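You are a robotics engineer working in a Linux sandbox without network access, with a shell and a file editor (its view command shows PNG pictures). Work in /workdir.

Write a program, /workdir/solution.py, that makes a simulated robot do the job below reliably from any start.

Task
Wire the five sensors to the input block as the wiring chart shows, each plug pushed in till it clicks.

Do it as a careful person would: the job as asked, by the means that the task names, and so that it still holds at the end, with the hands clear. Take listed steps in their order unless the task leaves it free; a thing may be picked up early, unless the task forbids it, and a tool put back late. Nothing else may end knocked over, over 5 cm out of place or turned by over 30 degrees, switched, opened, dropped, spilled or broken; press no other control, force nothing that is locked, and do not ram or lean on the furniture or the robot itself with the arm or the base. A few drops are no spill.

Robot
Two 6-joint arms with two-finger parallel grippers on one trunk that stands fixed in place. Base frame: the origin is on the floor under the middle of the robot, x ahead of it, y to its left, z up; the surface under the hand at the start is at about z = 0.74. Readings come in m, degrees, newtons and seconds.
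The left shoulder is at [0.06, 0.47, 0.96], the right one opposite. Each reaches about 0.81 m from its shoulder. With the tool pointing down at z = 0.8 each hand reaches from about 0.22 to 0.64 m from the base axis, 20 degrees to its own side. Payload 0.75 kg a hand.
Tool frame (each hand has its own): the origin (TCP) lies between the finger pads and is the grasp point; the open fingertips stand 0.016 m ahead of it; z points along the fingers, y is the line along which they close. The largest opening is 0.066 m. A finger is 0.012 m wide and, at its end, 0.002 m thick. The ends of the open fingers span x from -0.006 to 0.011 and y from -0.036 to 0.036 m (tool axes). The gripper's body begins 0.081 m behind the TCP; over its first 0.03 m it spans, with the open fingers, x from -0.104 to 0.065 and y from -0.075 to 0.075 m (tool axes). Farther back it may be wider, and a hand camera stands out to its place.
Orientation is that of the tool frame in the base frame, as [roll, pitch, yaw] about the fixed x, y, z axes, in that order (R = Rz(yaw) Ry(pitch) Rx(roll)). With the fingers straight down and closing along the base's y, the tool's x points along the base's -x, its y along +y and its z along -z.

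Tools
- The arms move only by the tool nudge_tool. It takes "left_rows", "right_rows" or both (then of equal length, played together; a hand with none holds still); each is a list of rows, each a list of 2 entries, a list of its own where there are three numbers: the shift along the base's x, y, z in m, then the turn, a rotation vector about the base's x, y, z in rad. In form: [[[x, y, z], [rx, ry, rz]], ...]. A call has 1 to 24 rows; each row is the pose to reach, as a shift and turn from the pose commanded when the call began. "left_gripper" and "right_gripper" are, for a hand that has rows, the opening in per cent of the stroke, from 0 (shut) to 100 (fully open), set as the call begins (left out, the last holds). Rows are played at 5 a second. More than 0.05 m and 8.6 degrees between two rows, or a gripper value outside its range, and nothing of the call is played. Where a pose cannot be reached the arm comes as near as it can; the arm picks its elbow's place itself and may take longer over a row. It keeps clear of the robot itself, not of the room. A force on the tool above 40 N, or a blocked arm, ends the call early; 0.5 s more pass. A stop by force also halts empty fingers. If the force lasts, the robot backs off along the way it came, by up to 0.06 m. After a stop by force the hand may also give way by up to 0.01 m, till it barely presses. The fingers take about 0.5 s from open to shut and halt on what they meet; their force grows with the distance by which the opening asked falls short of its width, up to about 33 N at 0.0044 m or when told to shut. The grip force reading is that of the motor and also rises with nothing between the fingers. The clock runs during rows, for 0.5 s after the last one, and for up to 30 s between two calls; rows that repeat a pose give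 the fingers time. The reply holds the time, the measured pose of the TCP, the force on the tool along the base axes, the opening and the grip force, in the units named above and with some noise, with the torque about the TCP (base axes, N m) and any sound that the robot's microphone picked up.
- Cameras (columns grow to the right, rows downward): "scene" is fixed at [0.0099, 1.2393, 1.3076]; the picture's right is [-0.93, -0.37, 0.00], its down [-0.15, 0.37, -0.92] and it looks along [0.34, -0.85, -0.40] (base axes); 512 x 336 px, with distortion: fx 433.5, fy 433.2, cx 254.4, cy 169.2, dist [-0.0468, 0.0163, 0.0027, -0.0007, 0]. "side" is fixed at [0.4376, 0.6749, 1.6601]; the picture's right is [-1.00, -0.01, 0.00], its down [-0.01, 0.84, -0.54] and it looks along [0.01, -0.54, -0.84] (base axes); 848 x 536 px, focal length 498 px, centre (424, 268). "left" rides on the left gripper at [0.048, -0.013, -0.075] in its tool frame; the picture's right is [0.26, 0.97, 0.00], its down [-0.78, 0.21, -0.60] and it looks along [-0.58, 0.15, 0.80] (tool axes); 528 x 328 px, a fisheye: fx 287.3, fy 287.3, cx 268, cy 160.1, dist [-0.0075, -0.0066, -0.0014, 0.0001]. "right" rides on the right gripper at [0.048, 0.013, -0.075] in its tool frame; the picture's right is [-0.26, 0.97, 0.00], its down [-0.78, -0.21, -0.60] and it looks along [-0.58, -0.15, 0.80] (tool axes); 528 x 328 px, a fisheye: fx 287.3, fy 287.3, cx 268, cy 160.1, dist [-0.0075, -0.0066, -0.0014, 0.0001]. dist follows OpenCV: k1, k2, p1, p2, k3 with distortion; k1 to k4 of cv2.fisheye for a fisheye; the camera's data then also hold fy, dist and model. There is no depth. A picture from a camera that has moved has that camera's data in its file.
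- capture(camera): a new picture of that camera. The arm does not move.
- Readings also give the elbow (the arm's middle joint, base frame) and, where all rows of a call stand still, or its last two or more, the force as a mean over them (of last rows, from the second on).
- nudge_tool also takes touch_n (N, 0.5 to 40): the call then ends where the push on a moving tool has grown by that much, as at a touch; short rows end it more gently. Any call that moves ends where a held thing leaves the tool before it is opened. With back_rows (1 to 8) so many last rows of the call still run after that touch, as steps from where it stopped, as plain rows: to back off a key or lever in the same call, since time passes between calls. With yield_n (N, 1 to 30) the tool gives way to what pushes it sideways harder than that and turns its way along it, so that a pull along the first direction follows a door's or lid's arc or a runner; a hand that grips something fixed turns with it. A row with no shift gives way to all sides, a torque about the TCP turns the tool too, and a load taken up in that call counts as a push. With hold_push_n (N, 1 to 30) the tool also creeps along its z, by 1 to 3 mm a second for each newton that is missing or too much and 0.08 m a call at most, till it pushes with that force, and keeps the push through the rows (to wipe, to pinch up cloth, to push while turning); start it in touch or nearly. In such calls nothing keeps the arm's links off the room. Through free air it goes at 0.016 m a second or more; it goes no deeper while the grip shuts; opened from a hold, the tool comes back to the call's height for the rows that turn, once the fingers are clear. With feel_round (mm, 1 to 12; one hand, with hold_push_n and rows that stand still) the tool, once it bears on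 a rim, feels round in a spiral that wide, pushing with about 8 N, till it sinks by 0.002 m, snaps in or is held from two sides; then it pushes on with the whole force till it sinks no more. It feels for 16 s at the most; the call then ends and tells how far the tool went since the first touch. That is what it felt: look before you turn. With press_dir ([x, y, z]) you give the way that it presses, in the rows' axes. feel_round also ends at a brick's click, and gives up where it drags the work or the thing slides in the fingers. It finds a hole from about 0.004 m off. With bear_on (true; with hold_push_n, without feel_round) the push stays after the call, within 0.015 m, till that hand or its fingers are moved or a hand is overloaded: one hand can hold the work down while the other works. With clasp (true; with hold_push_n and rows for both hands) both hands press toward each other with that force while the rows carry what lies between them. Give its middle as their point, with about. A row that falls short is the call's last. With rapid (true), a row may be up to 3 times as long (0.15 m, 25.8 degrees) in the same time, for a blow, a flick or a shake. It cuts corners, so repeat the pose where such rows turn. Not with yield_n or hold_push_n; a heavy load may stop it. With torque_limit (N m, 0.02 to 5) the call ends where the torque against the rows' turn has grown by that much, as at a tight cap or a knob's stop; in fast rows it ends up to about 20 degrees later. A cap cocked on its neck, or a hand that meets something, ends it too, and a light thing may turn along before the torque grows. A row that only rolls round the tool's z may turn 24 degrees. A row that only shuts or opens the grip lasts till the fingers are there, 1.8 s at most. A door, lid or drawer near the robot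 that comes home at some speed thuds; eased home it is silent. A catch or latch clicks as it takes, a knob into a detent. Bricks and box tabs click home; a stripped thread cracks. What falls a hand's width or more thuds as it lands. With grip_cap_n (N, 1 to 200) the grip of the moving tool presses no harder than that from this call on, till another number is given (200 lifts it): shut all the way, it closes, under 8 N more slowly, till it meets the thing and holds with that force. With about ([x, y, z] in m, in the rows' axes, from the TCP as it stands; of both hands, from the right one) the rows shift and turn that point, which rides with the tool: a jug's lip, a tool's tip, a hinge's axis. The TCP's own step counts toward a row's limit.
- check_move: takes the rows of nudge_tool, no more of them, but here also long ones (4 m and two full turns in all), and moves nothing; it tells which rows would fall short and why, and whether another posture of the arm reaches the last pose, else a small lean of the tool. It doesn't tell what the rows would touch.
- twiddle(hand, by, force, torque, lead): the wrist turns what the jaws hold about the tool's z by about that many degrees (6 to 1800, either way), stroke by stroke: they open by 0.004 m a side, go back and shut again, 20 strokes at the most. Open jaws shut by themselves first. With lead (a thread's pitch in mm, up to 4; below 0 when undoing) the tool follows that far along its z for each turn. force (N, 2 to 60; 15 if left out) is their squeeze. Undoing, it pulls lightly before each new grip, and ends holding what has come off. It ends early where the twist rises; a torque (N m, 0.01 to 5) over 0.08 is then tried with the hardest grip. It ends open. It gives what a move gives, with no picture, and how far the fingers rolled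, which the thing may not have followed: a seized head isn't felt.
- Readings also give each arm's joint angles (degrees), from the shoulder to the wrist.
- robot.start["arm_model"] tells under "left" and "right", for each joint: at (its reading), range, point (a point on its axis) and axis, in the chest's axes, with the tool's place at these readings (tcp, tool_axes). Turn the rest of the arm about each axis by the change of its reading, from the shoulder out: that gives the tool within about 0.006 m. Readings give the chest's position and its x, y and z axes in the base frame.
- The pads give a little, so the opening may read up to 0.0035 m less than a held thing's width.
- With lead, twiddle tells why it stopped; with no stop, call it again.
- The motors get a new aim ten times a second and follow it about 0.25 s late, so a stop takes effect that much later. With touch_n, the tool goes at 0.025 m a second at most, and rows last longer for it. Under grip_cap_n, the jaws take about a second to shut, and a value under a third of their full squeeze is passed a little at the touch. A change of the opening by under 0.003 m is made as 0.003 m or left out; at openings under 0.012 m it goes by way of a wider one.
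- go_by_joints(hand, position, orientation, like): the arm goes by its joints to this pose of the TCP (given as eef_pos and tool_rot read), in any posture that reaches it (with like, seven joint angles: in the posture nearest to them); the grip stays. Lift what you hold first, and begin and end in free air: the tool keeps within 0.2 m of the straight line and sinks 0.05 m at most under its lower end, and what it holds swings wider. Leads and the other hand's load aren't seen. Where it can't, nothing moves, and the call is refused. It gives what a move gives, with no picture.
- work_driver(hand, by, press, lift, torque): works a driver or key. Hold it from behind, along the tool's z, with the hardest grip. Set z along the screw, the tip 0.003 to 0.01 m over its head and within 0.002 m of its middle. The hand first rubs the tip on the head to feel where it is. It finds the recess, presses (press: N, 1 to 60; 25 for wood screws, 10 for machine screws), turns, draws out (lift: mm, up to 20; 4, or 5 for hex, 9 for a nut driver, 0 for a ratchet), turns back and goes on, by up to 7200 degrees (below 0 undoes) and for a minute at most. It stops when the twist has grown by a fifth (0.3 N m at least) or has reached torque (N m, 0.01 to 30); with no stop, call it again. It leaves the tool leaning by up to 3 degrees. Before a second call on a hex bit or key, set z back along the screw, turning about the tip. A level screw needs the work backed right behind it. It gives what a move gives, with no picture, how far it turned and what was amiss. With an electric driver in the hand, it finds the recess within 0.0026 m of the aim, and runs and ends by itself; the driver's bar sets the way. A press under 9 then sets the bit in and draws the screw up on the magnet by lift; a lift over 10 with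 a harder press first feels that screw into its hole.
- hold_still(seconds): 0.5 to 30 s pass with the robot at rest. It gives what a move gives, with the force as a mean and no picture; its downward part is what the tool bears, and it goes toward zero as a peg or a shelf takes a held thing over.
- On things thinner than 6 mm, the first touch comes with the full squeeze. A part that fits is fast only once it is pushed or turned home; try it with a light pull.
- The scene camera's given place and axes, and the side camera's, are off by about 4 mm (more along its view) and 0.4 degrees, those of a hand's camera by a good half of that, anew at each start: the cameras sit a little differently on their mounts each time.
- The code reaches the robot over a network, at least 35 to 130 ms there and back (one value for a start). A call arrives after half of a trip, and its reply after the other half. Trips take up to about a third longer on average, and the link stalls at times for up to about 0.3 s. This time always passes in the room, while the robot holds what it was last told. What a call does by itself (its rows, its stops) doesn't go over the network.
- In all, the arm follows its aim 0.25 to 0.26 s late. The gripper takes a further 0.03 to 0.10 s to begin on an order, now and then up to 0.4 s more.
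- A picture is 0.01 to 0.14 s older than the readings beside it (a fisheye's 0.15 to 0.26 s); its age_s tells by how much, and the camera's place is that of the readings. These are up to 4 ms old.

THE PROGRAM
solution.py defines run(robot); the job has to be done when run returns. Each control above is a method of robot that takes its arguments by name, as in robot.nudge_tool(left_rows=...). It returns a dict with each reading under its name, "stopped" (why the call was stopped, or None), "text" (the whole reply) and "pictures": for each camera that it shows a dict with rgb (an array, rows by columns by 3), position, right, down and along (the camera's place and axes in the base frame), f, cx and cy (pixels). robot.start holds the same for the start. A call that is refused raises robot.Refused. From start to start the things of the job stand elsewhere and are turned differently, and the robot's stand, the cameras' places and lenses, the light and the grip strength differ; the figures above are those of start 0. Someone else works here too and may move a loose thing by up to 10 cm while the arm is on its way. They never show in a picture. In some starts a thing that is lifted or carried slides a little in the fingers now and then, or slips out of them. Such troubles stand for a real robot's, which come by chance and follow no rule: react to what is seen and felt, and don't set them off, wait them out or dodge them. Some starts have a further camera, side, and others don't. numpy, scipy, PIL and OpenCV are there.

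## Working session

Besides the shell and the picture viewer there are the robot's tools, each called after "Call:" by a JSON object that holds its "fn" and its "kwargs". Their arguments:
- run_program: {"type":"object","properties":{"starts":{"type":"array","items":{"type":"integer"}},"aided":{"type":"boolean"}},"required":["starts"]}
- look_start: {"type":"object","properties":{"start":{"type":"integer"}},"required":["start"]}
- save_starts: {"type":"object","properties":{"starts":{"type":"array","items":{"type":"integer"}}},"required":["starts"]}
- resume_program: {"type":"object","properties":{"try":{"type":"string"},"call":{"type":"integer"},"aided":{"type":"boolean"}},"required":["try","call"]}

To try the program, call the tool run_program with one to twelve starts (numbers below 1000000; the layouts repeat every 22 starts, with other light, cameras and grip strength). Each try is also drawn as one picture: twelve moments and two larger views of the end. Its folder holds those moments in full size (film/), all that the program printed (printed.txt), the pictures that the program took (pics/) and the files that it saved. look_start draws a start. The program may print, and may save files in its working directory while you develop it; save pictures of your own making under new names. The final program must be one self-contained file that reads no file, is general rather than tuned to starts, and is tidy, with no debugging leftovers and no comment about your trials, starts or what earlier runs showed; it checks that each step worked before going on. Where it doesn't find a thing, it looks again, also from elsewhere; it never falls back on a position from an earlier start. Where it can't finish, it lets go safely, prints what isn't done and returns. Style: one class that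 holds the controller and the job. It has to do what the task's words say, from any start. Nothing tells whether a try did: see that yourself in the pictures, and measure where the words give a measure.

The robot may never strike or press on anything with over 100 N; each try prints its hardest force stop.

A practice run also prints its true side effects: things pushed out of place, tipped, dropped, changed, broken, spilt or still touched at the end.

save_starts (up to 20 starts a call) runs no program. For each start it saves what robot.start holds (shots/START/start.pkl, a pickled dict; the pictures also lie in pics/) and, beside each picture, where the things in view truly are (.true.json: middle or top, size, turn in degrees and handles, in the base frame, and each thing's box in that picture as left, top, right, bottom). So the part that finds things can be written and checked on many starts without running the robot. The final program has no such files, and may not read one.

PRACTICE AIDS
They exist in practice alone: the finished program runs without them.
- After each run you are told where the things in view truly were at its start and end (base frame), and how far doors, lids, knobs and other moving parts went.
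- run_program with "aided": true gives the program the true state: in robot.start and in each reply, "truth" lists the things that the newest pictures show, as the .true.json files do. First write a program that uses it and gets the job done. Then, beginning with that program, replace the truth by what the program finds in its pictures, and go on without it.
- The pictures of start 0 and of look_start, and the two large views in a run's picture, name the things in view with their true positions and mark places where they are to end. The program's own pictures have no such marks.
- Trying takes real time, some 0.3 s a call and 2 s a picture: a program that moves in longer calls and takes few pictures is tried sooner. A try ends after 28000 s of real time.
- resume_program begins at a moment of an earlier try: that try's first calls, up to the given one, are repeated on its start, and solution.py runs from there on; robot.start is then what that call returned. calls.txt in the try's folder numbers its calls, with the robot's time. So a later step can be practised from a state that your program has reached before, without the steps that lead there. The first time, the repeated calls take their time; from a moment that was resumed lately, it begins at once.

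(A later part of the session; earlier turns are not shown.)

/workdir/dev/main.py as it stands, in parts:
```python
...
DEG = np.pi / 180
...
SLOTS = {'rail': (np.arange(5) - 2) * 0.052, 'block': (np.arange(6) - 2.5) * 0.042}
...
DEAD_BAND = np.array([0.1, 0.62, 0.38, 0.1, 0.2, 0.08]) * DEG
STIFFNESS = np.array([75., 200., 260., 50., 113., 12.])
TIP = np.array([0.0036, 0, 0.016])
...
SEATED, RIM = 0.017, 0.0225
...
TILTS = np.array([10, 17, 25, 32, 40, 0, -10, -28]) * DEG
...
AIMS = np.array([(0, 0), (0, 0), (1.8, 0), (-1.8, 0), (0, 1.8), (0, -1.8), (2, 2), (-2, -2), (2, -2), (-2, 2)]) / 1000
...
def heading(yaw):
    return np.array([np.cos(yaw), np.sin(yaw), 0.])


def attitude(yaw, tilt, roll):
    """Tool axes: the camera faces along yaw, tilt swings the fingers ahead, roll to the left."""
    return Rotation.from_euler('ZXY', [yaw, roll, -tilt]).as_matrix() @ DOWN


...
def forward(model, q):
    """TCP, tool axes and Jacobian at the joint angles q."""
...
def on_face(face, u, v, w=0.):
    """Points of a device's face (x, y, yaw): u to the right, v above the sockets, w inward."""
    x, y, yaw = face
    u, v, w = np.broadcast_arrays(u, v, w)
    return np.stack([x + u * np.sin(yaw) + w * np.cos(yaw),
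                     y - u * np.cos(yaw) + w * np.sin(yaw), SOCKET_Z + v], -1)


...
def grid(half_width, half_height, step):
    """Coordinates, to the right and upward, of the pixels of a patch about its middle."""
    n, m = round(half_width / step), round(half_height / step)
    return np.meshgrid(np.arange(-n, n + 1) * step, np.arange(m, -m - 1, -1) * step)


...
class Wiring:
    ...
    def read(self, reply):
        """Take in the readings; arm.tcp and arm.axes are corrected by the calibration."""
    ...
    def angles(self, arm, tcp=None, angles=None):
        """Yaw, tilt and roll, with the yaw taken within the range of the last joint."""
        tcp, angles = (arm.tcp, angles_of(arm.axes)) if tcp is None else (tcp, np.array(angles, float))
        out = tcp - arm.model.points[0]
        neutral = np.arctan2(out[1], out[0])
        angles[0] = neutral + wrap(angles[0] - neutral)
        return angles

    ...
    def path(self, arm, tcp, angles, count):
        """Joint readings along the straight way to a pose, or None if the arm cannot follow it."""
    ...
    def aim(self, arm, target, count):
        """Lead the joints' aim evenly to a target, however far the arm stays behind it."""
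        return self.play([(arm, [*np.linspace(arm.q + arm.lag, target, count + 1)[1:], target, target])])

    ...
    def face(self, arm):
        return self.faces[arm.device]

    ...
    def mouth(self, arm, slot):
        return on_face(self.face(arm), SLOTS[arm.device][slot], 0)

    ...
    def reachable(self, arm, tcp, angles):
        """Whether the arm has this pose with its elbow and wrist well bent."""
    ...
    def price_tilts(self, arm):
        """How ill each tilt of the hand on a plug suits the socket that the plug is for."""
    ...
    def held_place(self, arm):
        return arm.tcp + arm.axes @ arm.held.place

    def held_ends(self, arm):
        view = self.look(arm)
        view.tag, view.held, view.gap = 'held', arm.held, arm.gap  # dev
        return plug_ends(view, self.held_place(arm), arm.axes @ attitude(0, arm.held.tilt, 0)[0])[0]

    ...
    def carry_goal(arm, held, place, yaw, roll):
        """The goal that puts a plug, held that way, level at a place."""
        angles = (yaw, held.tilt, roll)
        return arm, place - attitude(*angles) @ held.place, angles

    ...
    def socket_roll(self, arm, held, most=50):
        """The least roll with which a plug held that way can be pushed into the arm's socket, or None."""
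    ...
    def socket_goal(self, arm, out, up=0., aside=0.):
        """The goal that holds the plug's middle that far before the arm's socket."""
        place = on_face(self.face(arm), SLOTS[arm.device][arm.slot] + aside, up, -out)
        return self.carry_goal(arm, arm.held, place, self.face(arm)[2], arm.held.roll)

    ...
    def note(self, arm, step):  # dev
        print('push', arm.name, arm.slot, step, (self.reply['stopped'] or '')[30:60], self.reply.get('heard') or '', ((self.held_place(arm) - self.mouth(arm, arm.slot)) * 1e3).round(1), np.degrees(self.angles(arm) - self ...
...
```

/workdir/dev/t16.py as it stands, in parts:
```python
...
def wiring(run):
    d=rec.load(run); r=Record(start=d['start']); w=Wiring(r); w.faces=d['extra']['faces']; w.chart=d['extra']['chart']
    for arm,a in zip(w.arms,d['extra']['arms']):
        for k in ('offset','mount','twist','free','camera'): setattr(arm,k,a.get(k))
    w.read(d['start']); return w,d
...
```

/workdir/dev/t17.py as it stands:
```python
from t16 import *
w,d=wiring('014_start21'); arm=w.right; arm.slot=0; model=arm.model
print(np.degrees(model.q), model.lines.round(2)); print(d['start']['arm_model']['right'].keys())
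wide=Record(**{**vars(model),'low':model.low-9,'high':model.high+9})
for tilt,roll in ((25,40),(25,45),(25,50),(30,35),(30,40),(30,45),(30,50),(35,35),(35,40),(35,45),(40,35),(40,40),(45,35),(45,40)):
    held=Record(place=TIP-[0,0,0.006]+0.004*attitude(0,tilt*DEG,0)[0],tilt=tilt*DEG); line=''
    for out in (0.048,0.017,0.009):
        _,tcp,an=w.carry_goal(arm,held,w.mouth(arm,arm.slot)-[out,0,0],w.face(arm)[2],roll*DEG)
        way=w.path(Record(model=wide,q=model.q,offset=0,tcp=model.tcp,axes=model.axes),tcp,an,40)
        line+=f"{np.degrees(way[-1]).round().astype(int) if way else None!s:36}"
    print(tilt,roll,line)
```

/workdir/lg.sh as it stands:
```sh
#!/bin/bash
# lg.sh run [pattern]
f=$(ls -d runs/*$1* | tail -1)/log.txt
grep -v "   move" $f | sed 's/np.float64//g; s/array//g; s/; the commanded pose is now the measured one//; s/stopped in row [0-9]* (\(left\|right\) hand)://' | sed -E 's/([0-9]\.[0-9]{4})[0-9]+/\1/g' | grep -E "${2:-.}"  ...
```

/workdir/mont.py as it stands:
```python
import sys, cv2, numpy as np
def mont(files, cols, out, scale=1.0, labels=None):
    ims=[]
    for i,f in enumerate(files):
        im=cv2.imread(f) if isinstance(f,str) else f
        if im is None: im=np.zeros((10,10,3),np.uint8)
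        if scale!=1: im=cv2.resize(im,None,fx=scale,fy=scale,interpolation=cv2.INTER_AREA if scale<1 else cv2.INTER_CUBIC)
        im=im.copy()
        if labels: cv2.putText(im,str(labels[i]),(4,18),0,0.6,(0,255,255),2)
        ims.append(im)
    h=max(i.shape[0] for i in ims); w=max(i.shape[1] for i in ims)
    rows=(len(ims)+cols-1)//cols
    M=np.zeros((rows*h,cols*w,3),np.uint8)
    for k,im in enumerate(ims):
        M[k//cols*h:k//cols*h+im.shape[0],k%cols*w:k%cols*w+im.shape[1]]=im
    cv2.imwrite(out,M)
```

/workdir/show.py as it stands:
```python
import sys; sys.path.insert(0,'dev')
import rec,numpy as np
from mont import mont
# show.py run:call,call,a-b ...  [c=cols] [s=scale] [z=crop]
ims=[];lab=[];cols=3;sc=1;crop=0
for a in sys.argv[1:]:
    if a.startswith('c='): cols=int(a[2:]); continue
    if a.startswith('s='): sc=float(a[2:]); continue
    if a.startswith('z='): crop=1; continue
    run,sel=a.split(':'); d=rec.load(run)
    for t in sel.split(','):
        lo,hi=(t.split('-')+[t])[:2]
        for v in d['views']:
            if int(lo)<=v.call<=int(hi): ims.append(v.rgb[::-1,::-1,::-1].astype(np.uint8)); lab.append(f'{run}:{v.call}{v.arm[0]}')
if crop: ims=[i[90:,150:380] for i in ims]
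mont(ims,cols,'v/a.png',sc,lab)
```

```bash
cd /workdir && python3 dev/t17.py
```

```text
[5.524e+01 3.151e+01 5.847e+01 3.000e-02 9.107e+01 5.490e+01] [[ 0.    0.    1.  ]
 [-0.82  0.57  0.  ]
 [-0.82  0.57  0.  ]
 [ 0.57  0.82  0.  ]
 [-0.82  0.57  0.  ]
 [-0.01 -0.01 -1.  ]]
dict_keys(['at', 'range', 'point', 'axis', 'slides', 'tcp', 'tool_axes'])
25 40 [44 64 45 18 26 40]                 [42 74 25 15 36 42]                 None                                
25 45 [43 63 50 32 20 27]                 [41 71 34 26 29 33]                 [41 74 27 25 32 35]                 
25 50 [43 63 54 53 17  8]                 [41 70 39 41 24 20]                 [40 72 34 38 26 23]                 
30 35 [47 64 45 -2 26 57]                 [45 74 25  1 36 53]                 None                                
30 40 [46 63 50  7 19 50]                 [44 70 35  9 27 48]                 [43 73 28  9 30 48]                 
30 45 [45 62 54 24 13 36]                 [43 68 41 20 20 39]                 [42 71 36 19 23 40]                 
30 50 [44 61 57 57 10  5]                 [42 67 45 40 16 22]                 [42 69 41 36 18 25]                 
35 35 [ 48  63  49 -16  21  71]           [46 71 33 -9 29 62]                 [45 74 27 -7 32 60]                 
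35 40 [ 47  62  53 -13  14  70]           [45 68 40 -4 21 60]                 [45 70 36 -2 23 58]                 
35 45 [47 61 57 -3  7 63]                 [44 67 45  6 14 53]                 [44 69 41  7 16 52]                 
40 35 [ 50  63  51 -36  19  91]           [ 47  69  38 -24  24  77]           [ 47  72  33 -21  26  74]           
40 40 [ 49  62  56 -43  13 101]           [ 47  67  44 -24  17  81]           [ 46  69  40 -20  18  76]           
45 35 [ 51  63  53 -57  20 112]           [ 49  69  41 -42  22  95]           [ 48  71  37 -37  24  90]           
45 40 [ 51  62  57 -70  15 128]           [ 48  67  46 -49  16 106]           [ 48  69  42 -43  17 100]           
```

```bash
cd /workdir && cat > /tmp/e.py <<'EOF'
s=open('/workdir/dev/main.py').read()
def rep(a,b,n=1):
    global s
    assert s.count(a)==n,(a,s.count(a))
    s=s.replace(a,b)
def cut(a,b,new):
    global s
    i=s.index(a); j=s.index(b,i); s=s[:i]+new+s[j:]
def save(): open('/workdir/dev/main.py','w').write(s)
EOF
cat /tmp/e.py - > /tmp/e1.py <<'EOF'
rep("low=low + 0.02, high=high - 0.02","low=low + 0.008, high=high - 0.008")
rep("return way is not None and way[-1][4] > 15 * DEG","return way is not None and way[-1][4] > 11 * DEG")
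rep("< span - 0.016:","< span - 0.012:")
rep("self.reachable(arm, tcp + 0.008 * ahead, angles)","self.reachable(arm, tcp + 0.005 * ahead, angles)")
rep("TILTS = np.array([10, 17, 25, 32, 40, 0, -10, -28]) * DEG","TILTS = np.array([10, 17, 24, 30, 36, 0, -10, -28]) * DEG")
cut("# Where a plug is aimed","\n\n\n# ----","")
s=s.replace("* DEG\n\n\n\n# ---","* DEG\n\n\n# ---")
rep("SEATED, RIM = 0.017, 0.0225","SEATED, RIM = 0.017, 0.024")
rep("(abs(shift) < 0.01)","(abs(shift) < 0.006)")
rep("prices={}, filled=[],","prices={}, tries=[], filled=[],")
rep('''        arm.held = Record(place=place * [1, 0, 1], tilt=self.angles(arm)[1])
        arm.held.ends = self.held_ends(arm)
        print('  place', (place * 1e3).round(1), 'ends', (arm.held.ends * 1e3).round(1))  # dev
''','''        tilt = self.angles(arm)[1]
        arm.held = Record(place=place * [1, 0, 1], tilt=tilt, axis=attitude(0, tilt, 0)[0])
        ends = self.held_ends(arm)
        ahead = np.clip(ends.mean(), -0.003, 0.003)
        arm.held.place, arm.held.ends = arm.held.place + ahead * arm.held.axis, ends - ahead
        print('  place', (place * 1e3).round(1), 'ends', (ends * 1e3).round(1))  # dev
''')
rep("arm.axes @ attitude(0, arm.held.tilt, 0)[0])[0]","arm.axes @ arm.held.axis)[0]")
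cut("    def socket_goal(","    def note(",'''    def socket_goal(self, arm, out, miss=(0, 0)):
        """The goal that holds the plug's middle that far before the arm's socket, and to its right and above it."""
        place = on_face(self.face(arm), SLOTS[arm.device][arm.slot] + miss[0], miss[1], -out)
        return self.carry_goal(arm, arm.held, place, self.face(arm)[2], arm.held.roll)

    def socket_offset(self, arm):
        """How far the held plug's middle is to the right of its socket, above it and before it."""
        offset, yaw = self.held_place(arm) - self.mouth(arm, arm.slot), self.face(arm)[2]
        return np.array([offset @ heading(yaw - np.pi / 2), offset[2], -offset @ heading(yaw)])

    @staticmethod
    def best_aim(arm):
        """Where beside a socket's measured middle the pin is likeliest to enter, going by this arm's tries."""
        spots = np.dstack(grid(0.004, 0.004, 0.00025)).reshape(-1, 2)
        near = lambda spot, spread: np.exp(-0.5 * np.sum((spots - spot) ** 2, 1) / spread ** 2)
        belief = near(0, 0.0014)
        for spot, entered in arm.tries:
            belief *= 0.3 + 0.7 * near(spot, 0.0015) if entered else 1 - 0.9 * near(spot, 0.0014)
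        return spots[belief.argmax()]

    def push(self, arm):
        """Steer the plug into its socket and push ever harder till it clicks; a plug on the rim is not forced."""
        ahead, miss, clicks = heading(self.face(arm)[2]), self.best_aim(arm), self.clicks

        def joints(out):
            way = self.path(*self.socket_goal(arm, out, miss), 2)
            return way[-1] if way else arm.q

        jacobian = forward(arm.model, joints(0.02) + arm.offset)[2]
        lead = np.clip(np.linalg.solve(jacobian, np.r_[ahead, 0, 0, 0]) / 0.5, -1, 1) * DEAD_BAND
        for out in (0.033, 0.0305, 0.028):
            self.aim(arm, joints(out) + lead, 2)
            lead += 0.55 * np.clip(joints(out) - arm.q, -0.5 * DEG, 0.5 * DEG)
            self.note(arm, out)  # dev
        offsets = [self.socket_offset(arm)]
        for force in (0, 5, 10, 14, 18, 22, 26, 30, 33):
            if self.clicks > clicks or (force > 14 and offsets[-1][2] > RIM):
                break
            load = jacobian[:3].T @ ahead * force / STIFFNESS
            self.aim(arm, joints(np.clip(offsets[-1][2] - 0.0015, 0.012, 0.022)) + lead + load, 3)
            offsets.append(self.socket_offset(arm))
            self.note(arm, force)  # dev
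        self.aim(arm, arm.q, 2)
        inside = [offset for offset in offsets if offset[2] < RIM - 0.001] if self.clicks > clicks else []
        arm.tries.append(((inside or offsets[1:] or offsets)[0][:2], bool(inside)))
        print('try', arm.name, (miss * 1e3).round(1), (arm.tries[-1][0] * 1e3).round(1), arm.tries[-1][1])  # dev
        return self.clicks > clicks

''')
rep('''        for up, aside in AIMS:
            if self.push(arm, up, aside):
                return True
            print('NO CLICK', arm.name, up, aside)  # dev
''','''        for _ in range(5):
            if self.push(arm):
                return True
            print('NO CLICK', arm.name)  # dev
''')
rep("def socket_roll(self, arm, held, most=50):","def socket_roll(self, arm, held, most=55):")
rep("tilt=tilt - 1.5 * DEG), 45)","tilt=tilt - DEG), 50)")
rep("for roll in -arm.side * np.arange(0, most + 1, 5) * DEG:","for roll in -arm.side * np.arange(0, most + 1, 3) * DEG:")
rep("self.mouth(arm, arm.slot) - [0.01, 0, 0], heading","self.mouth(arm, arm.slot) - [0.016, 0, 0], heading")
save()
EOF
python3 /tmp/e1.py; sed -n 36,48p dev/main.py; cat > dev/t18.py <<'EOF'
from t16 import *
import time
for run in sys.argv[1:]:
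  w,d=wiring(run)
  for arm in w.arms:
    for slot in range(len(SLOTS[arm.device])):
        arm.slot=slot; t=time.time(); w.price_tilts(arm); t=time.time()-t
        rolls=[w.socket_roll(arm,Record(place=TIP-[0,0,0.006]+0.004*attitude(0,a,0)[0],tilt=a)) for a in TILTS]
        print(arm.name,slot,[round(float(p),1) for p in arm.prices.values()],[None if r is None else round(r/DEG) for r in rolls],round(t,1))
EOF
python3 dev/t18.py 014_start21
```

```text
JOINTS = [0, 1, 3, 4, 5, 6]
DEAD_BAND = np.array([0.1, 0.62, 0.38, 0.1, 0.2, 0.08]) * DEG
STIFFNESS = np.array([75., 200., 260., 50., 113., 12.])
TIP = np.array([0.0036, 0, 0.016])
STROKE = 0.066
STAND_FRONT, STAND_TOP = 0.205, 0.86
GRIP_GAPS = (0.0105, 0.0145)
SEATED, RIM = 0.017, 0.024
CARRY_Z = TABLE + 0.075
TUG = 0.03
TILTS = np.array([10, 17, 24, 30, 36, 0, -10, -28]) * DEG


left 0 [0.0, 0.1, 0.3, 0.6, 1.1, 0.2, 3.2, 3.5] [0, 0, 0, 0, -6, 0, None, None] 0.0
left 1 [0.0, 0.1, 0.3, 0.6, 1.1, 0.2, 3.2, 3.5] [0, 0, 0, 0, -12, 0, None, None] 0.0
left 2 [0.0, 0.1, 0.3, 0.6, 1.1, 0.2, 3.2, 3.5] [0, 0, 0, 0, -18, 0, None, None] 0.0
left 3 [0.0, 0.1, 0.3, 0.6, 1.1, 0.2, 3.2, 3.5] [0, 0, 0, 0, 0, 0, None, None] 0.0
left 4 [0.0, 0.1, 0.3, 0.6, 1.1, 0.2, 3.2, 3.5] [0, 0, 0, 0, 0, 0, None, None] 0.0
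right 0 [3.2, 3.3, 3.4, 0.0, 0.0, 3.0, 3.2, 3.5] [None, None, None, 48, 42, None, None, None] 0.0
right 1 [3.2, 0.5, 0.1, 0.0, 0.3, 3.0, 3.2, 3.5] [None, 42, 33, 27, 21, None, None, None] 0.0
right 2 [3.2, 0.1, 0.0, 0.2, 0.5, 3.0, 3.2, 3.5] [None, 30, 21, 12, 6, None, None, None] 0.0
right 3 [0.3, 0.0, 0.0, 0.3, 0.7, 3.0, 3.2, 3.5] [27, 15, 6, 0, 0, None, None, None] 0.0
right 4 [0.1, 0.0, 0.2, 0.5, 1.0, 3.0, 3.2, 3.5] [15, 3, 0, 0, 0, None, None, None] 0.0
right 5 [0.0, 0.0, 0.3, 0.6, 1.1, 0.6, 3.2, 3.5] [3, 0, 0, 0, 0, 24, None, None] 0.0
```

Call:
{"fn": "run_program", "kwargs": {"starts": [21,18,13,9], "aided": true}}

```text
start 21: the program ran to its end; ended at 1441 s after 1010 calls; force stops 0; side effects: none; picture: runs/015_start21/film.png
truly, at the start (base frame, m): sensor lead middle [0.419, 0.118, 0.743]; sensor plug middle [0.401, 0.452, 0.747], turned 3.0 degrees; sensor plug middle [0.436, -0.216, 0.747], turned -176.0 degrees; sensor lead middle [0.536, 0.233, 0.743]; sensor plug middle [0.488, 0.561, 0.746], turned -179.0 degrees; sensor plug middle [0.601, -0.095, 0.746], turned 8.0 degrees; sensor lead middle [0.486, 0.155, 0.743]; sensor plug middle [0.48, 0.49, 0.747], turned 0.0 degrees; sensor plug middle [0.49, -0.18, 0.747], turned -179.0 degrees; sensor lead middle [0.526, 0.193, 0.744]; sensor plug middle [0.521, 0.527, 0.746], turned -176.0 degrees; sensor plug middle [0.521, -0.141, 0.746], turned -1.0 degrees; sensor lead middle [0.562, 0.098, 0.744]; sensor plug middle [0.582, 0.432, 0.746], turned 180.0 degrees; sensor plug middle [0.543, -0.236, 0.746], turned -3.0 degrees
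truly, at the end (base frame, m): sensor lead middle [0.496, 0.186, 0.767]; sensor plug middle [0.6, 0.447, 0.79], turned 93.0 degrees; sensor plug middle [0.599, -0.076, 0.789], turned 110.0 degrees; sensor lead middle [0.52, 0.464, 0.743]; sensor plug middle [0.487, 0.797, 0.747], turned 76.0 degrees; sensor plug middle [0.564, 0.132, 0.747], turned -172.0 degrees; sensor lead middle [0.446, 0.152, 0.758]; sensor plug middle [0.6, 0.291, 0.789], turned -86.0 degrees; sensor plug middle [0.599, -0.034, 0.789], turned -90.0 degrees; sensor lead middle [0.487, 0.243, 0.756]; sensor plug middle [0.6, 0.498, 0.789], turned 88.0 degrees; sensor plug middle [0.599, 0.009, 0.789], turned -104.0 degrees; sensor lead middle [0.46, 0.223, 0.756]; sensor plug middle [0.599, 0.395, 0.789], turned 86.0 degrees; sensor plug middle [0.599, 0.05, 0.789], turned -89.0 degrees
[82] LAY DOWN right [ 0.47  -0.217  0.765]
[93] stray right [ 0.47  -0.217  0.747] [ 0.468 -0.224  0.747]
[131] NO CLICK right
[141] NO CLICK right
[151] NO CLICK right
[161] NO CLICK right
[171] NO CLICK right
[173] LAY DOWN right [ 0.455 -0.145  0.765]
[184] stray right [ 0.454 -0.145  0.747] [ 0.454 -0.148  0.747]
[256] LAY DOWN right [ 0.47  -0.217  0.765]
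[267] stray right [ 0.468 -0.217  0.747] [ 0.466 -0.222  0.747]
[306] NO CLICK right
[495] NO CLICK right
[497] LAY DOWN right [ 0.47  -0.249  0.765]
[514] stray right [ 0.47  -0.25   0.747] [ 0.467 -0.253  0.747]
[676] TROUBLE no loose plug was found
[696] TROUBLE no loose plug was found
[716] TROUBLE no loose plug was found
[736] TROUBLE no loose plug was found
[756] TROUBLE no loose plug was found
[776] TROUBLE no loose plug was found
[812] TROUBLE no loose plug was found
[832] TROUBLE no loose plug was found
[852] TROUBLE no loose plug was found
[872] TROUBLE no loose plug was found
[908] TROUBLE no loose plug was found
[928] TROUBLE no loose plug was found
[948] TROUBLE no loose plug was found
[968] TROUBLE no loose plug was found
[988] TROUBLE no loose plug was found
[1008] TROUBLE no loose plug was found
[1008] Not wired: DISC (no loose plug was found).

start 18: the program ran to its end; ended at 628 s after 445 calls; force stops 0; side effects: none; picture: runs/015_start18/film.png
truly, at the start (base frame, m): sensor lead middle [0.4, -0.187, 0.743]; sensor plug middle [0.369, 0.146, 0.747], turned 5.0 degrees; sensor plug middle [0.431, -0.52, 0.747], turned -174.0 degrees; sensor lead middle [0.342, -0.064, 0.743]; sensor plug middle [0.334, 0.271, 0.747], turned -178.0 degrees; sensor plug middle [0.351, -0.398, 0.747], turned -178.0 degrees; sensor lead middle [0.523, 0.029, 0.743]; sensor plug middle [0.532, 0.362, 0.747], turned 175.0 degrees; sensor plug middle [0.522, -0.304, 0.747], turned -178.0 degrees; sensor lead middle [0.46, -0.06, 0.743]; sensor plug middle [0.463, 0.275, 0.747], turned -1.0 degrees; sensor plug middle [0.457, -0.395, 0.747], turned -180.0 degrees; sensor lead middle [0.537, -0.064, 0.744]; sensor plug middle [0.551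, 0.269, 0.746], turned 178.0 degrees; sensor plug middle [0.537, -0.399, 0.746], turned 0.0 degrees
truly, at the end (base frame, m): sensor lead middle [0.444, -0.017, 0.764]; sensor plug middle [0.548, 0.247, 0.789], turned -33.0 degrees; sensor plug middle [0.549, -0.276, 0.789], turned 94.0 degrees; sensor lead middle [0.436, -0.106, 0.757]; sensor plug middle [0.549, 0.143, 0.789], turned -43.0 degrees; sensor plug middle [0.548, -0.36, 0.789], turned -98.0 degrees; sensor lead middle [0.443, 0.033, 0.759]; sensor plug middle [0.549, 0.196, 0.79], turned -90.0 degrees; sensor plug middle [0.549, -0.151, 0.79], turned -90.0 degrees; sensor lead middle [0.437, 0.048, 0.755]; sensor plug middle [0.549, 0.299, 0.789], turned -26.0 degrees; sensor plug middle [0.549, -0.192, 0.789], turned 167.0 degrees; sensor lead middle [0.478, -0.102, 0.756]; sensor plug middle [0.549, 0.091, 0.789], turned 84.0 degrees; sensor plug middle [0.55, -0.234, 0.79], turned 90.0 degrees
[83] LAY DOWN left [0.374 0.294 0.765]
[94] stray left [0.373 0.295 0.747] [0.367 0.304 0.747]
[212] MISSED left 0.0238
[276] NO CLICK left

start 13: the program ran to its end; ended at 29 s after 29 calls; force stops 0; side effects: none; picture: runs/015_start13/film.png
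truly, at the start (base frame, m): sensor lead middle [0.339, 0.066, 0.743]; sensor plug middle [0.305, 0.399, 0.747], turned 6.0 degrees; sensor plug middle [0.374, -0.267, 0.747], turned 3.0 degrees; sensor lead middle [0.37, 0.253, 0.743]; sensor plug middle [0.374, 0.587, 0.747], turned 180.0 degrees; sensor plug middle [0.391, -0.08, 0.747], turned -168.0 degrees; sensor lead middle [0.423, 0.099, 0.744]; sensor plug middle [0.375, 0.42, 0.747], turned -173.0 degrees; sensor lead middle [0.406, 0.18, 0.743]; sensor plug middle [0.41, 0.51, 0.746], turned 9.0 degrees; sensor plug middle [0.398, -0.153, 0.747], turned 177.0 degrees; sensor lead middle [0.461, 0.057, 0.743]; sensor plug middle [0.481, 0.387, 0.746], turned -3.0 degrees; sensor plug middle [0.42, -0.272, 0.746], turned 178.0 degrees; wiring chart middle [0.752, 0.088, 0.873], turned -91.0 degrees
truly, at the end (base frame, m): sensor lead middle [0.339, 0.066, 0.743]; sensor plug middle [0.305, 0.399, 0.747], turned 6.0 degrees; sensor plug middle [0.374, -0.267, 0.747], turned 3.0 degrees; sensor lead middle [0.37, 0.253, 0.743]; sensor plug middle [0.374, 0.587, 0.747], turned 180.0 degrees; sensor plug middle [0.391, -0.08, 0.747], turned -168.0 degrees; sensor lead middle [0.423, 0.099, 0.744]; sensor plug middle [0.375, 0.42, 0.747], turned -173.0 degrees; sensor plug middle [0.494, -0.226, 0.747], turned -175.0 degrees; sensor lead middle [0.406, 0.18, 0.743]; sensor plug middle [0.41, 0.51, 0.746], turned 9.0 degrees; sensor plug middle [0.398, -0.153, 0.747], turned 177.0 degrees; sensor lead middle [0.461, 0.057, 0.743]; sensor plug middle [0.481, 0.387, 0.746], turned -3.0 degrees; sensor plug middle [0.42, -0.272, 0.746], turned 178.0 degrees
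[27] Not wired: BEAM, GUARD, AIR, DISC, SPEED (the sockets of the block could not be measured).

start 9: the program ran to its end; ended at 1276 s after 859 calls; force stops 0; side effects: none; picture: runs/015_start9/film.png
truly, at the start (base frame, m): sensor lead middle [0.244, -0.056, 0.743]; sensor plug middle [0.267, 0.273, 0.747], turned -180.0 degrees; sensor plug middle [0.242, -0.388, 0.747], turned -177.0 degrees; sensor lead middle [0.286, -0.122, 0.744]; sensor plug middle [0.219, 0.203, 0.747], turned 22.0 degrees; sensor plug middle [0.323, -0.454, 0.746], turned -172.0 degrees; sensor lead middle [0.362, -0.116, 0.743]; sensor plug middle [0.355, 0.219, 0.747], turned -176.0 degrees; sensor plug middle [0.368, -0.451, 0.747], turned -179.0 degrees; sensor lead middle [0.329, -0.017, 0.743]; sensor plug middle [0.336, 0.317, 0.747], turned -2.0 degrees; sensor plug middle [0.35, -0.349, 0.747], turned -166.0 degrees; sensor lead middle [0.439, -0.196, 0.743]; sensor plug middle [0.393, 0.136, 0.747], turned -172.0 degrees; sensor plug middle [0.488, -0.527, 0.747], turned -171.0 degrees; wiring chart middle [0.686, -0.148, 0.873], turned -74.0 degrees
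truly, at the end (base frame, m): sensor lead middle [0.343, -0.023, 0.768]; sensor plug middle [0.449, 0.247, 0.789], turned -83.0 degrees; sensor plug middle [0.449, -0.276, 0.791], turned -86.0 degrees; sensor lead middle [0.322, -0.405, 0.745]; sensor plug middle [0.262, -0.092, 0.75], turned 28.0 degrees; sensor plug middle [0.339, -0.673, 0.646], turned -134.0 degrees; sensor lead middle [0.336, 0.053, 0.757]; sensor plug middle [0.45, 0.299, 0.79], turned -87.0 degrees; sensor plug middle [0.45, -0.192, 0.79], turned -104.0 degrees; sensor lead middle [0.3, -0.053, 0.755]; sensor plug middle [0.449, 0.092, 0.789], turned -50.0 degrees; sensor plug middle [0.449, -0.234, 0.79], turned 91.0 degrees; sensor lead middle [0.309, 0.008, 0.757]; sensor plug middle [0.449, 0.195, 0.789], turned 86.0 degrees; sensor plug middle [0.45, -0.15, 0.79], turned -135.0 degrees
[318] TROUBLE a plug slipped out of the left hand
[329] stray left [0.229 0.117 0.761] [0.221 0.129 0.747]
[337] MISSED left 0.0
[554] TROUBLE no loose plug was found
[586] TROUBLE no loose plug was found
[602] TROUBLE no loose plug was found
[618] TROUBLE no loose plug was found
[650] TROUBLE no loose plug was found
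[666] TROUBLE no loose plug was found
[682] TROUBLE no loose plug was found
[698] TROUBLE no loose plug was found
[714] TROUBLE no loose plug was found
[730] TROUBLE no loose plug was found
[746] TROUBLE no loose plug was found
[794] TROUBLE no loose plug was found
[810] TROUBLE no loose plug was found
[826] TROUBLE no loose plug was found
[842] TROUBLE no loose plug was found
[856] Not wired: DISC (no loose plug was found).
```

```bash
cd /workdir; ./lg.sh 015_start13 "." 200; echo; ./lg.sh 015_start9 "=====|pick|lowest|tug|survey|LAY|MISS|TROUBLE|stray|firm" 210 | sed -n 38,100p
```

```text
[9] left [-0.0007  0.0014  0.002 ] 0.8277 [ 0.5195  0.3958 -0.0698]
[9] right [ 0.0031 -0.0003 -0.0008] 0.7923 [ 0.5513 -0.0372  0.        ]
[11] left 7 [ 0.5156  0.3886 -0.029 ] [ 0.   -0.09 -0.1   0.42 -0.2   0.08]
[12] right 0 [ 0.5502 -0.1447  0.414 ] [-0.  0.  0.  0.  0. -0.]
[14] left 8 [ 0.5183  0.3883 -0.0223] [ 0.    0.12  0.08  0.35 -1.1   0.27]
[15] right 0 [ 0.5502 -0.1447  0.414 ] [-0.  0.  0.  0.  0. -0.]
[17] left 6 [0.5162 0.3953 0.0067] [ 0.   -0.04  0.33  0.07 -0.94  2.15]
[18] right 0 [ 0.5502 -0.1447  0.414 ] [-0.  0.  0.  0.  0. -0.]
[20] left 6 [0.5156 0.3957 0.0103] [-0.   -0.38  0.65  0.05 -1.15  2.27]
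[21] right 0 [ 0.5502 -0.1447  0.414 ] [-0.  0.  0.  0.  0. -0.]
[23] left 4 [0.5155 0.3954 0.0112] [-0.   -0.29  0.56  0.08 -1.06  2.25]
[24] right 0 [ 0.5502 -0.1447  0.414 ] [-0.  0.  0.  0.  0. -0.]
[26] left 4 [ 0.5163  0.3951 -0.0013] [-0.   -0.09  0.41  0.05 -1.06  1.86]
[27] right 1 [ 0.5629 -0.1202  0.4117] [ 0.  0.  0. -0.  0. -0.]
[27] Not wired: BEAM, GUARD, AIR, DISC, SPEED (the sockets of the block could not be measured).

[284]   lowest -0.0001 gap 0.0118 [-7.  1. 16.]
[297] survey left [(0.265, 0.275, 80, (0.91)), (0.218, 0.18, 97, (0.67))]
[297] tug [((0.0281), (0.666))]
[302] survey left [(0.265, 0.275, 81, (0.91)), (0.223, 0.149, 93, (0.76))]
[302] tug [((0.031), (0.665))]
[307] survey left [(0.265, 0.275, 80, (0.91)), (0.223, 0.119, 91, (0.66))]
[307] tug [((0.0301), (0.665))]
[309] pick left (([0.2208, 0.1204, 0.747 ]), 97, (0.74)) 3.52 (([97., 10., 24.]), (0.0205))
[315]   lowest 0.0012 gap 0.0118 [ 2.  0. 11.]
[318] TROUBLE a plug slipped out of the left hand
[329] survey left [(0.267, 0.272, 78, (0.92)), (0.221, 0.129, 92, (0.73))]
[329] stray left [0.229 0.117 0.761] [0.221 0.129 0.747]
[331] pick left (([0.2205, 0.1299, 0.747 ]), 95, (0.74)) 3.76 (([95., 10., 24.]), (0.0205))
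[337]   lowest 0.0012 gap 0.0 [ 1.  3. 17.]
[337] MISSED left 0.0
[353] survey left [(0.265, 0.275, 79, (0.91))]
[364] survey left [(0.265, 0.275, 78, (0.91))]
[364] tug []
[375] survey left [(0.265, 0.275, 78, (0.91))]
[375] tug []
[386] survey left [(0.265, 0.275, 79, (0.91))]
[386] tug []
[397] survey left [(0.264, 0.275, 79, (0.91))]
[397] tug []
[408] survey left [(0.265, 0.275, 79, (0.91))]
[408] tug []
[419] survey left [(0.264, 0.275, 79, (0.91))]
[419] tug []
[430] survey left [(0.265, 0.275, 79, (0.91))]
[430] tug []
[441] survey left [(0.265, 0.275, 79, (0.91))]
[441] tug []
[465] survey left [(0.265, 0.275, 78, (0.91))]
[465] survey right [(0.237, -0.386, -92, (0.94))]
[467] pick left (([0.2637, 0.2759, 0.747 ]), 79, (0.9)) 0.72 (([79.,  0., 12.]), (0.024))
[473]   lowest -0.0006 gap 0.012 [ 1. -1.  6.]
[486] survey right [(0.236, -0.361, -90, (0.93))]
[486] tug [((0.0248), (0.667))]
[497] survey right [(0.235, -0.33, -89, (0.93))]
[497] tug [((0.0311), (0.665))]
[499] pick right (([ 0.2334, -0.3327,  0.747 ]), -89, (0.93)) 2.41 (([-89.,   0., -24.]), (0.024))
[505]   lowest -0.001 gap 0.0118 [ 3. -2. 17.]
[513] firm left [-0.1 -0.1] 0.0118
[514] firm right [ 0.1 -0.1] 0.0118
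[538] ===== DISC 6
[554] survey left []
[554] survey right [(0.254, -0.089, 127, (0.85))]
[554] TROUBLE no loose plug was found
[564] survey left [(0.43, 0.243, -175, (0.62))]
[564] survey right [(0.255, -0.088, 127, (0.86))]
[568] pick left None inf False
[586] survey left []
[586] survey right [(0.255, -0.089, 127, (0.86))]
[586] TROUBLE no loose plug was found
[602] survey left []
[602] survey right [(0.255, -0.089, 127, (0.86))]
[602] TROUBLE no loose plug was found
[618] survey left []
[618] survey right [(0.255, -0.088, 127, (0.86))]
[618] TROUBLE no loose plug was found
[628] survey left [(0.43, 0.242, -175, (0.62))]
[628] survey right [(0.254, -0.089, 127, (0.85))]
[632] pick left None inf False
```

View /workdir/runs/015_start9/film.png

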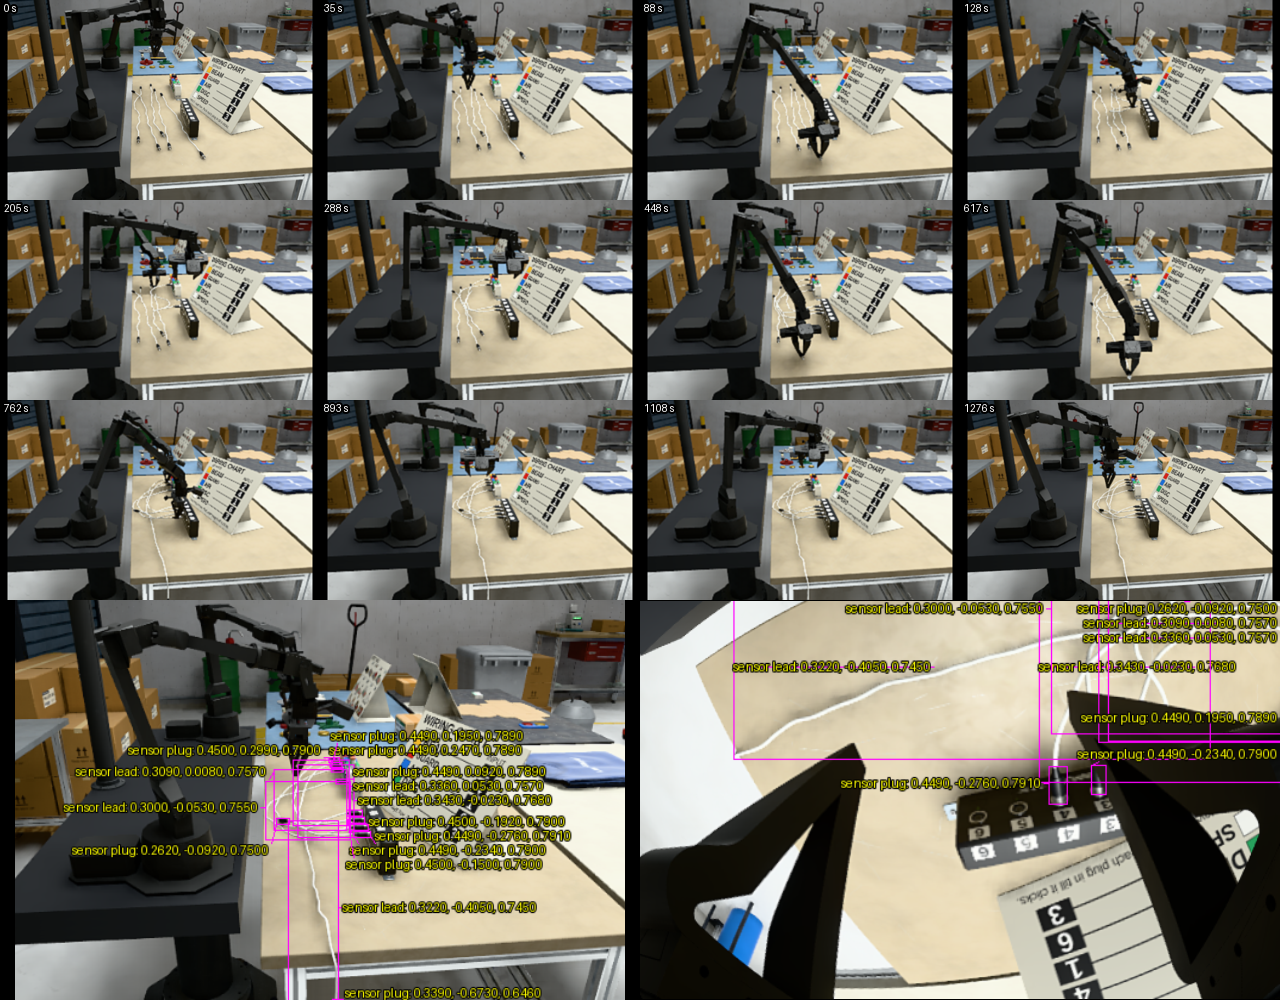

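```bash
cd /workdir && ./lg.sh 015_start21 "=====|pick|lowest|tug|LAY|MISS|stray|firm|try|place" 170 | head -90; python3 show.py 015_start9:309,316,320,331,340-353 c=3 s=1
```

```text
[35] ===== AIR 1
[45] pick left (([0.5836, 0.4268, 0.747 ]), 91, (0.87)) 0.56 (([ 91.,  10., -12.]), (0.024))
[52]   lowest -0.0005 gap 0.0121 [-7.  0.  6.]
[53]   place [ 0.   0.1 12.5] ends [ 0.7 -0.4]
[60] tug [((0.0265), (0.655)), ((-0.0155), (0.54))]
[65] tug [((0.0301), (0.655))]
[70] tug [((0.0291), (0.655))]
[72] pick right (([ 0.5415, -0.1414,  0.747 ]), -91, (0.89)) 3.0 (([-91.,   0.,   0.]), (0.0222))
[78]   lowest -0.0003 gap 0.0124 [-1. -2.  3.]
[79]   place [-2.  -3.5  9.2] ends [ 0.5 -1. ]
[82] LAY DOWN right [ 0.47  -0.217  0.765]
[93] stray right [ 0.47  -0.217  0.747] [ 0.468 -0.224  0.747]
[95] pick right (([ 0.4687, -0.2245,  0.747 ]), -96, (0.9)) 0.0 (([-96.,  30.,   0.]), (0.024))
[101]   lowest 0.0017 gap 0.0118 [6. 5. 2.]
[102]   place [ 0.5 -0.5 12.3] ends [-3.3 -5.8]
[110] firm left [-0.1  0.2] 0.0118
[111] firm right [-0.1 -0.8] 0.0118
[120] try left [0. 0.] [ 0.1 -0.4] True
[131] try right [0. 0.] [-4.5 -1.6] False
[133] firm right [-0.1 -0.8] 0.0118
[141] try right [0. 0.] [-4.5 -0.5] False
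[143] firm right [-0.1 -0.8] 0.0118
[151] try right [0. 0.] [-6.   0.9] False
[153] firm right [-0.4 -1.1] 0.0118
[161] try right [0. 0.] [-5.   0.9] False
[163] firm right [-0.4 -0.8] 0.0118
[171] try right [0. 0.] [-4.9  1.7] False
[173] firm right [-0.4 -0.8] 0.0118
[173] LAY DOWN right [ 0.455 -0.145  0.765]
[184] stray right [ 0.454 -0.145  0.747] [ 0.454 -0.148  0.747]
[186] pick right (([ 0.4541, -0.1484,  0.747 ]), -75, (0.9)) 0.0 (([-75.,  30.,   0.]), (0.0232))
[192]   lowest -0.0011 gap 0.0124 [2. 4. 5.]
[193]   place [ 0.2  0.4 12.9] ends [-0.1 -1.1]
[199] firm right [-0.1  0.2] 0.0124
[208] try right [0. 0.] [-0.6 -1. ] True
[211] ===== BEAM 2
[222] pick left (([0.523 , 0.5225, 0.747 ]), 94, (0.91)) 0.0 (([94., 10.,  0.]), (0.024))
[228]   lowest -0.0005 gap 0.0118 [ 0. -0.  3.]
[229]   place [-0.3  3.2 10.8] ends [1.2 0.1]
[235] tug [((0.0279), (0.656))]
[240] tug [((0.0297), (0.656))]
[245] tug [((0.0313), (0.655))]
[247] pick right (([ 0.52  , -0.0453,  0.747 ]), -90, (0.89)) 3.32 (([-90., -10.,   6.]), (0.024))
[253]   lowest -0.0011 gap 0.0118 [-11. -10.   3.]
[254]   place [-1.3 -2.  10.2] ends [ 0.7 -0.8]
[256] LAY DOWN right [ 0.47  -0.217  0.765]
[267] stray right [ 0.468 -0.217  0.747] [ 0.466 -0.222  0.747]
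[269] pick right (([ 0.4661, -0.2232,  0.747 ]), -100, (0.9)) 0.0 (([-100.,   24.,    0.]), (0.024))
[275]   lowest -0.0006 gap 0.0118 [1. 3. 7.]
[276]   place [-0.1  0.5 12.2] ends [-0.4 -2.2]
[284] firm left [-0.1 -0.1] 0.0118
[285] firm right [-0.2  0.6] 0.0118
[295] try left [ 0.  -0.2] [ 0.2 -0.5] True
[306] try right [-0.2 -0.2] [-3.6 -1.9] False
[308] firm right [-0.2  0.6] 0.0118
[317] try right [ 0.  -0.2] [-0.7 -0.8] True
[320] ===== SPEED 3
[330] pick left (([0.4873, 0.5562, 0.747 ]), 93, (0.91)) 0.0 (([93., 10.,  0.]), (0.024))
[336]   lowest -0.0004 gap 0.0127 [-2. -1.  8.]
[337]   place [ 1.1 -0.1 10.2] ends [ 0.7 -0. ]
[343] tug [((0.023), (0.651))]
[354] tug []
[365] tug []
[376] tug []
[387] tug []
[394] tug []
[401] tug [((0.0298), (0.654))]
[412] tug []
[438] pick left (([0.4792, 0.4854, 0.747 ]), 93, (0.91)) 0.0 (([93., 10.,  0.]), (0.024))
[444]   lowest -0.0004 gap 0.0118 [-6.  0.  8.]
[445]   place [-0.9  0.8 10.7] ends [ 0.4 -0.5]
[457] tug [((0.0279), (0.657))]
[459] pick right (([ 0.4837, -0.144 ,  0.747 ]), -87, (0.91)) 0.14 (([-87.,  17.,   0.]), (0.024))
[465]   lowest -0.001 gap 0.0118 [1. 2. 6.]
[466]   place [ 0.8 -0.4 11.2] ends [ 0.3 -1.3]
[473] firm left [-0.   0.2] 0.0118
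[474] firm right [-0.   0.3] 0.0118
[484] try left [ 0.  -0.2] [ 0.1 -0.9] True
[495] try right [-0.2 -0.5] [-0.8 -1.1] False
[497] firm right [-2.   0.3] 0.0118
[497] LAY DOWN right [ 0.47  -0.249  0.765]
[514] stray right [ 0.47  -0.25   0.747] [ 0.467 -0.253  0.747]
[516] pick right (([ 0.4676, -0.253 ,  0.747 ]), -75, (0.9)) 0.0 (([-75.,  24.,   0.]), (0.024))
[522]   lowest -0.0005 gap 0.0121 [-1.  0.  8.]
[523]   place [-0.2  0.4 12.4] ends [ 0.1 -1.1]
[529] firm right [-0.5  0.3] 0.0121
[539] try right [0.2 0. ] [-0.1 -0.6] True
[542] ===== GUARD 4
[564] pick left (([0.4006, 0.4412, 0.747 ]), 79, (0.91)) 0.0 (([79., 10.,  0.]), (0.024))
[570]   lowest -0.0002 gap 0.0124 [-6.  0. 10.]
```

View /workdir/v/a.png

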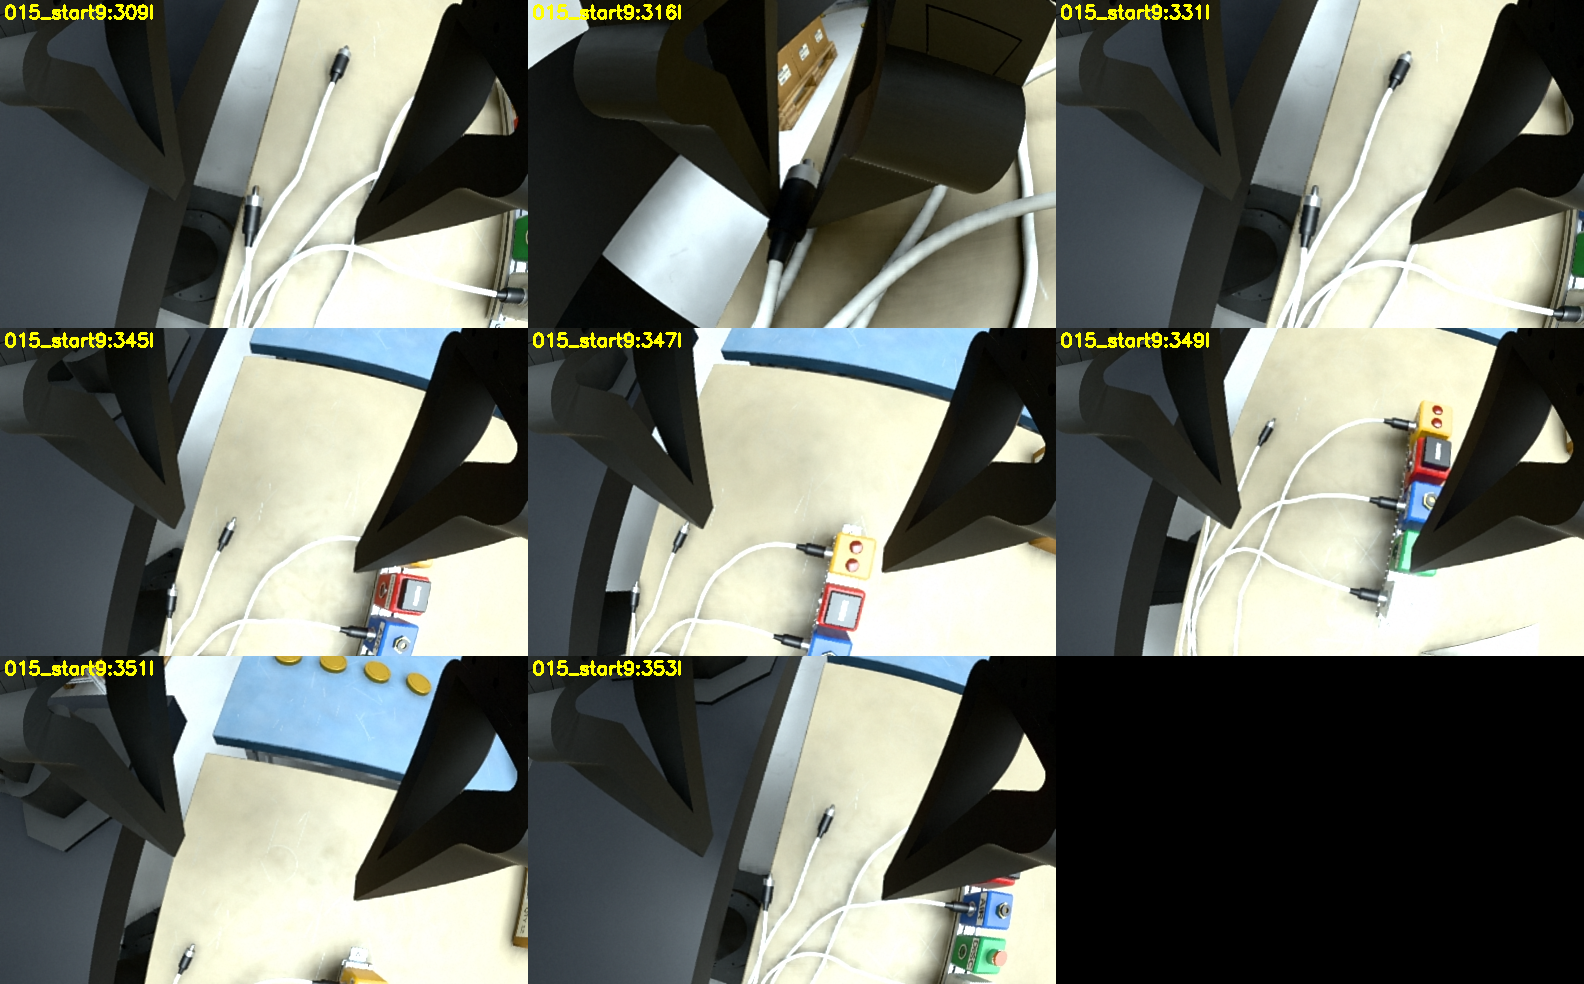

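```bash
cd /workdir && ./lg.sh 015_start21 "survey|tug" 150 | sed -n 19,40p; ./lg.sh 015_start21 "push right" 150 | sed -n 1,14p; python3 show.py 015_start21:344-354,357-359 c=3 s=1
```

```text
[267] survey right [(0.466, -0.222, -99, (0.89)), (0.435, -0.209, -87, (0.89)), (0.488, -0.171, -86, (0.79)), (0.594, -0.082, -91, (0.66))]
[328] survey left [(0.488, 0.557, 93, (0.91)), (0.404, 0.448, 92, (0.9)), (0.483, 0.484, 91, (0.75))]
[328] survey right [(0.435, -0.209, -87, (0.9)), (0.488, -0.172, -88, (0.9)), (0.595, -0.082, -90, (0.67))]
[343] survey right [(0.435, -0.209, -87, (0.89)), (0.486, -0.172, -88, (0.89)), (0.594, -0.059, -83, (0.7))]
[343] tug [((0.023), (0.651))]
[354] survey right [(0.486, -0.172, -89, (0.9)), (0.434, -0.209, -87, (0.89))]
[354] tug []
[365] survey right [(0.435, -0.209, -87, (0.89)), (0.486, -0.173, -89, (0.89))]
[365] tug []
[376] survey right [(0.435, -0.209, -87, (0.9)), (0.486, -0.172, -88, (0.89))]
[376] tug []
[387] survey right [(0.486, -0.172, -88, (0.89)), (0.435, -0.209, -87, (0.89))]
[387] tug []
[394] survey right [(0.486, -0.172, -88, (0.89)), (0.435, -0.208, -87, (0.89)), (0.566, 0.082, -80, (0.75))]
[394] tug []
[401] survey right [(0.434, -0.209, -87, (0.9)), (0.487, -0.172, -88, (0.89)), (0.561, 0.111, -80, (0.82))]
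[401] tug [((0.0298), (0.654))]
[412] survey right [(0.486, -0.173, -89, (0.9)), (0.435, -0.209, -87, (0.89))]
[412] tug []
[436] survey left [(0.48, 0.486, 92, (0.91)), (0.404, 0.447, 92, (0.9))]
[436] survey right [(0.435, -0.209, -87, (0.9)), (0.486, -0.172, -88, (0.89))]
[457] survey right [(0.435, -0.209, -87, (0.9)), (0.484, -0.144, -86, (0.89))]
[124] push right 0 0.033   [-34.7   1.    2.2] [ 0.4 -0.   0.1] [-9. -6.  5.]
[125] push right 0 0.0305   [-32.   -0.3   0.1] [ 0.1 -0.1  0. ] [-6. -5.  4.]
[126] push right 0 0.028   [-28.6   0.4   0.2] [0.4 0.4 0. ] [-10.  -6.   4.]
[127] push right 0 0   [-27.5   4.   -1.6] [ 0.6 -0.1 -0. ] [-13.  -8.   4.]
[128] push right 0 5   [-27.4   4.7  -1.2] [ 0.4 -0.5 -0. ] [-12.  -5.   4.]
[129] push right 0 10   [-27.4   4.9  -1.2] [ 0.1 -0.6  0. ] [-20.  -6.   3.]
[130] push right 0 14   [-27.4   5.1  -1.1] [ 0.3 -0.3 -0.3] [-27.  -9.   5.]
[134] push right 0 0.033   [-33.    2.6   9.7] [0.2 0.5 0.8] [-4. -3.  3.]
[135] push right 0 0.0305   [-30.    1.9   7. ] [0.2 0.3 0.4] [-10.  -7.   3.]
[136] push right 0 0.028   [-28.5   0.2   3.5] [-0.5 -0.1  0. ] [-10.  -7.   4.]
[137] push right 0 0   [-27.5   4.   -0.5] [ 0.  -0.4  0.1] [-13.  -9.   6.]
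[138] push right 0 5   [-27.4   3.7  -0.7] [-0.2 -0.6 -0.3] [-13.  -6.   4.]
[139] push right 0 10   [-27.4   3.9  -0.6] [ 0.1 -0.5 -0.3] [-20.  -6.   3.]
[140] push right 0 14   [-27.3   4.   -0.6] [ 0.4 -0.3 -0.3] [-19.  -3.   3.]
```

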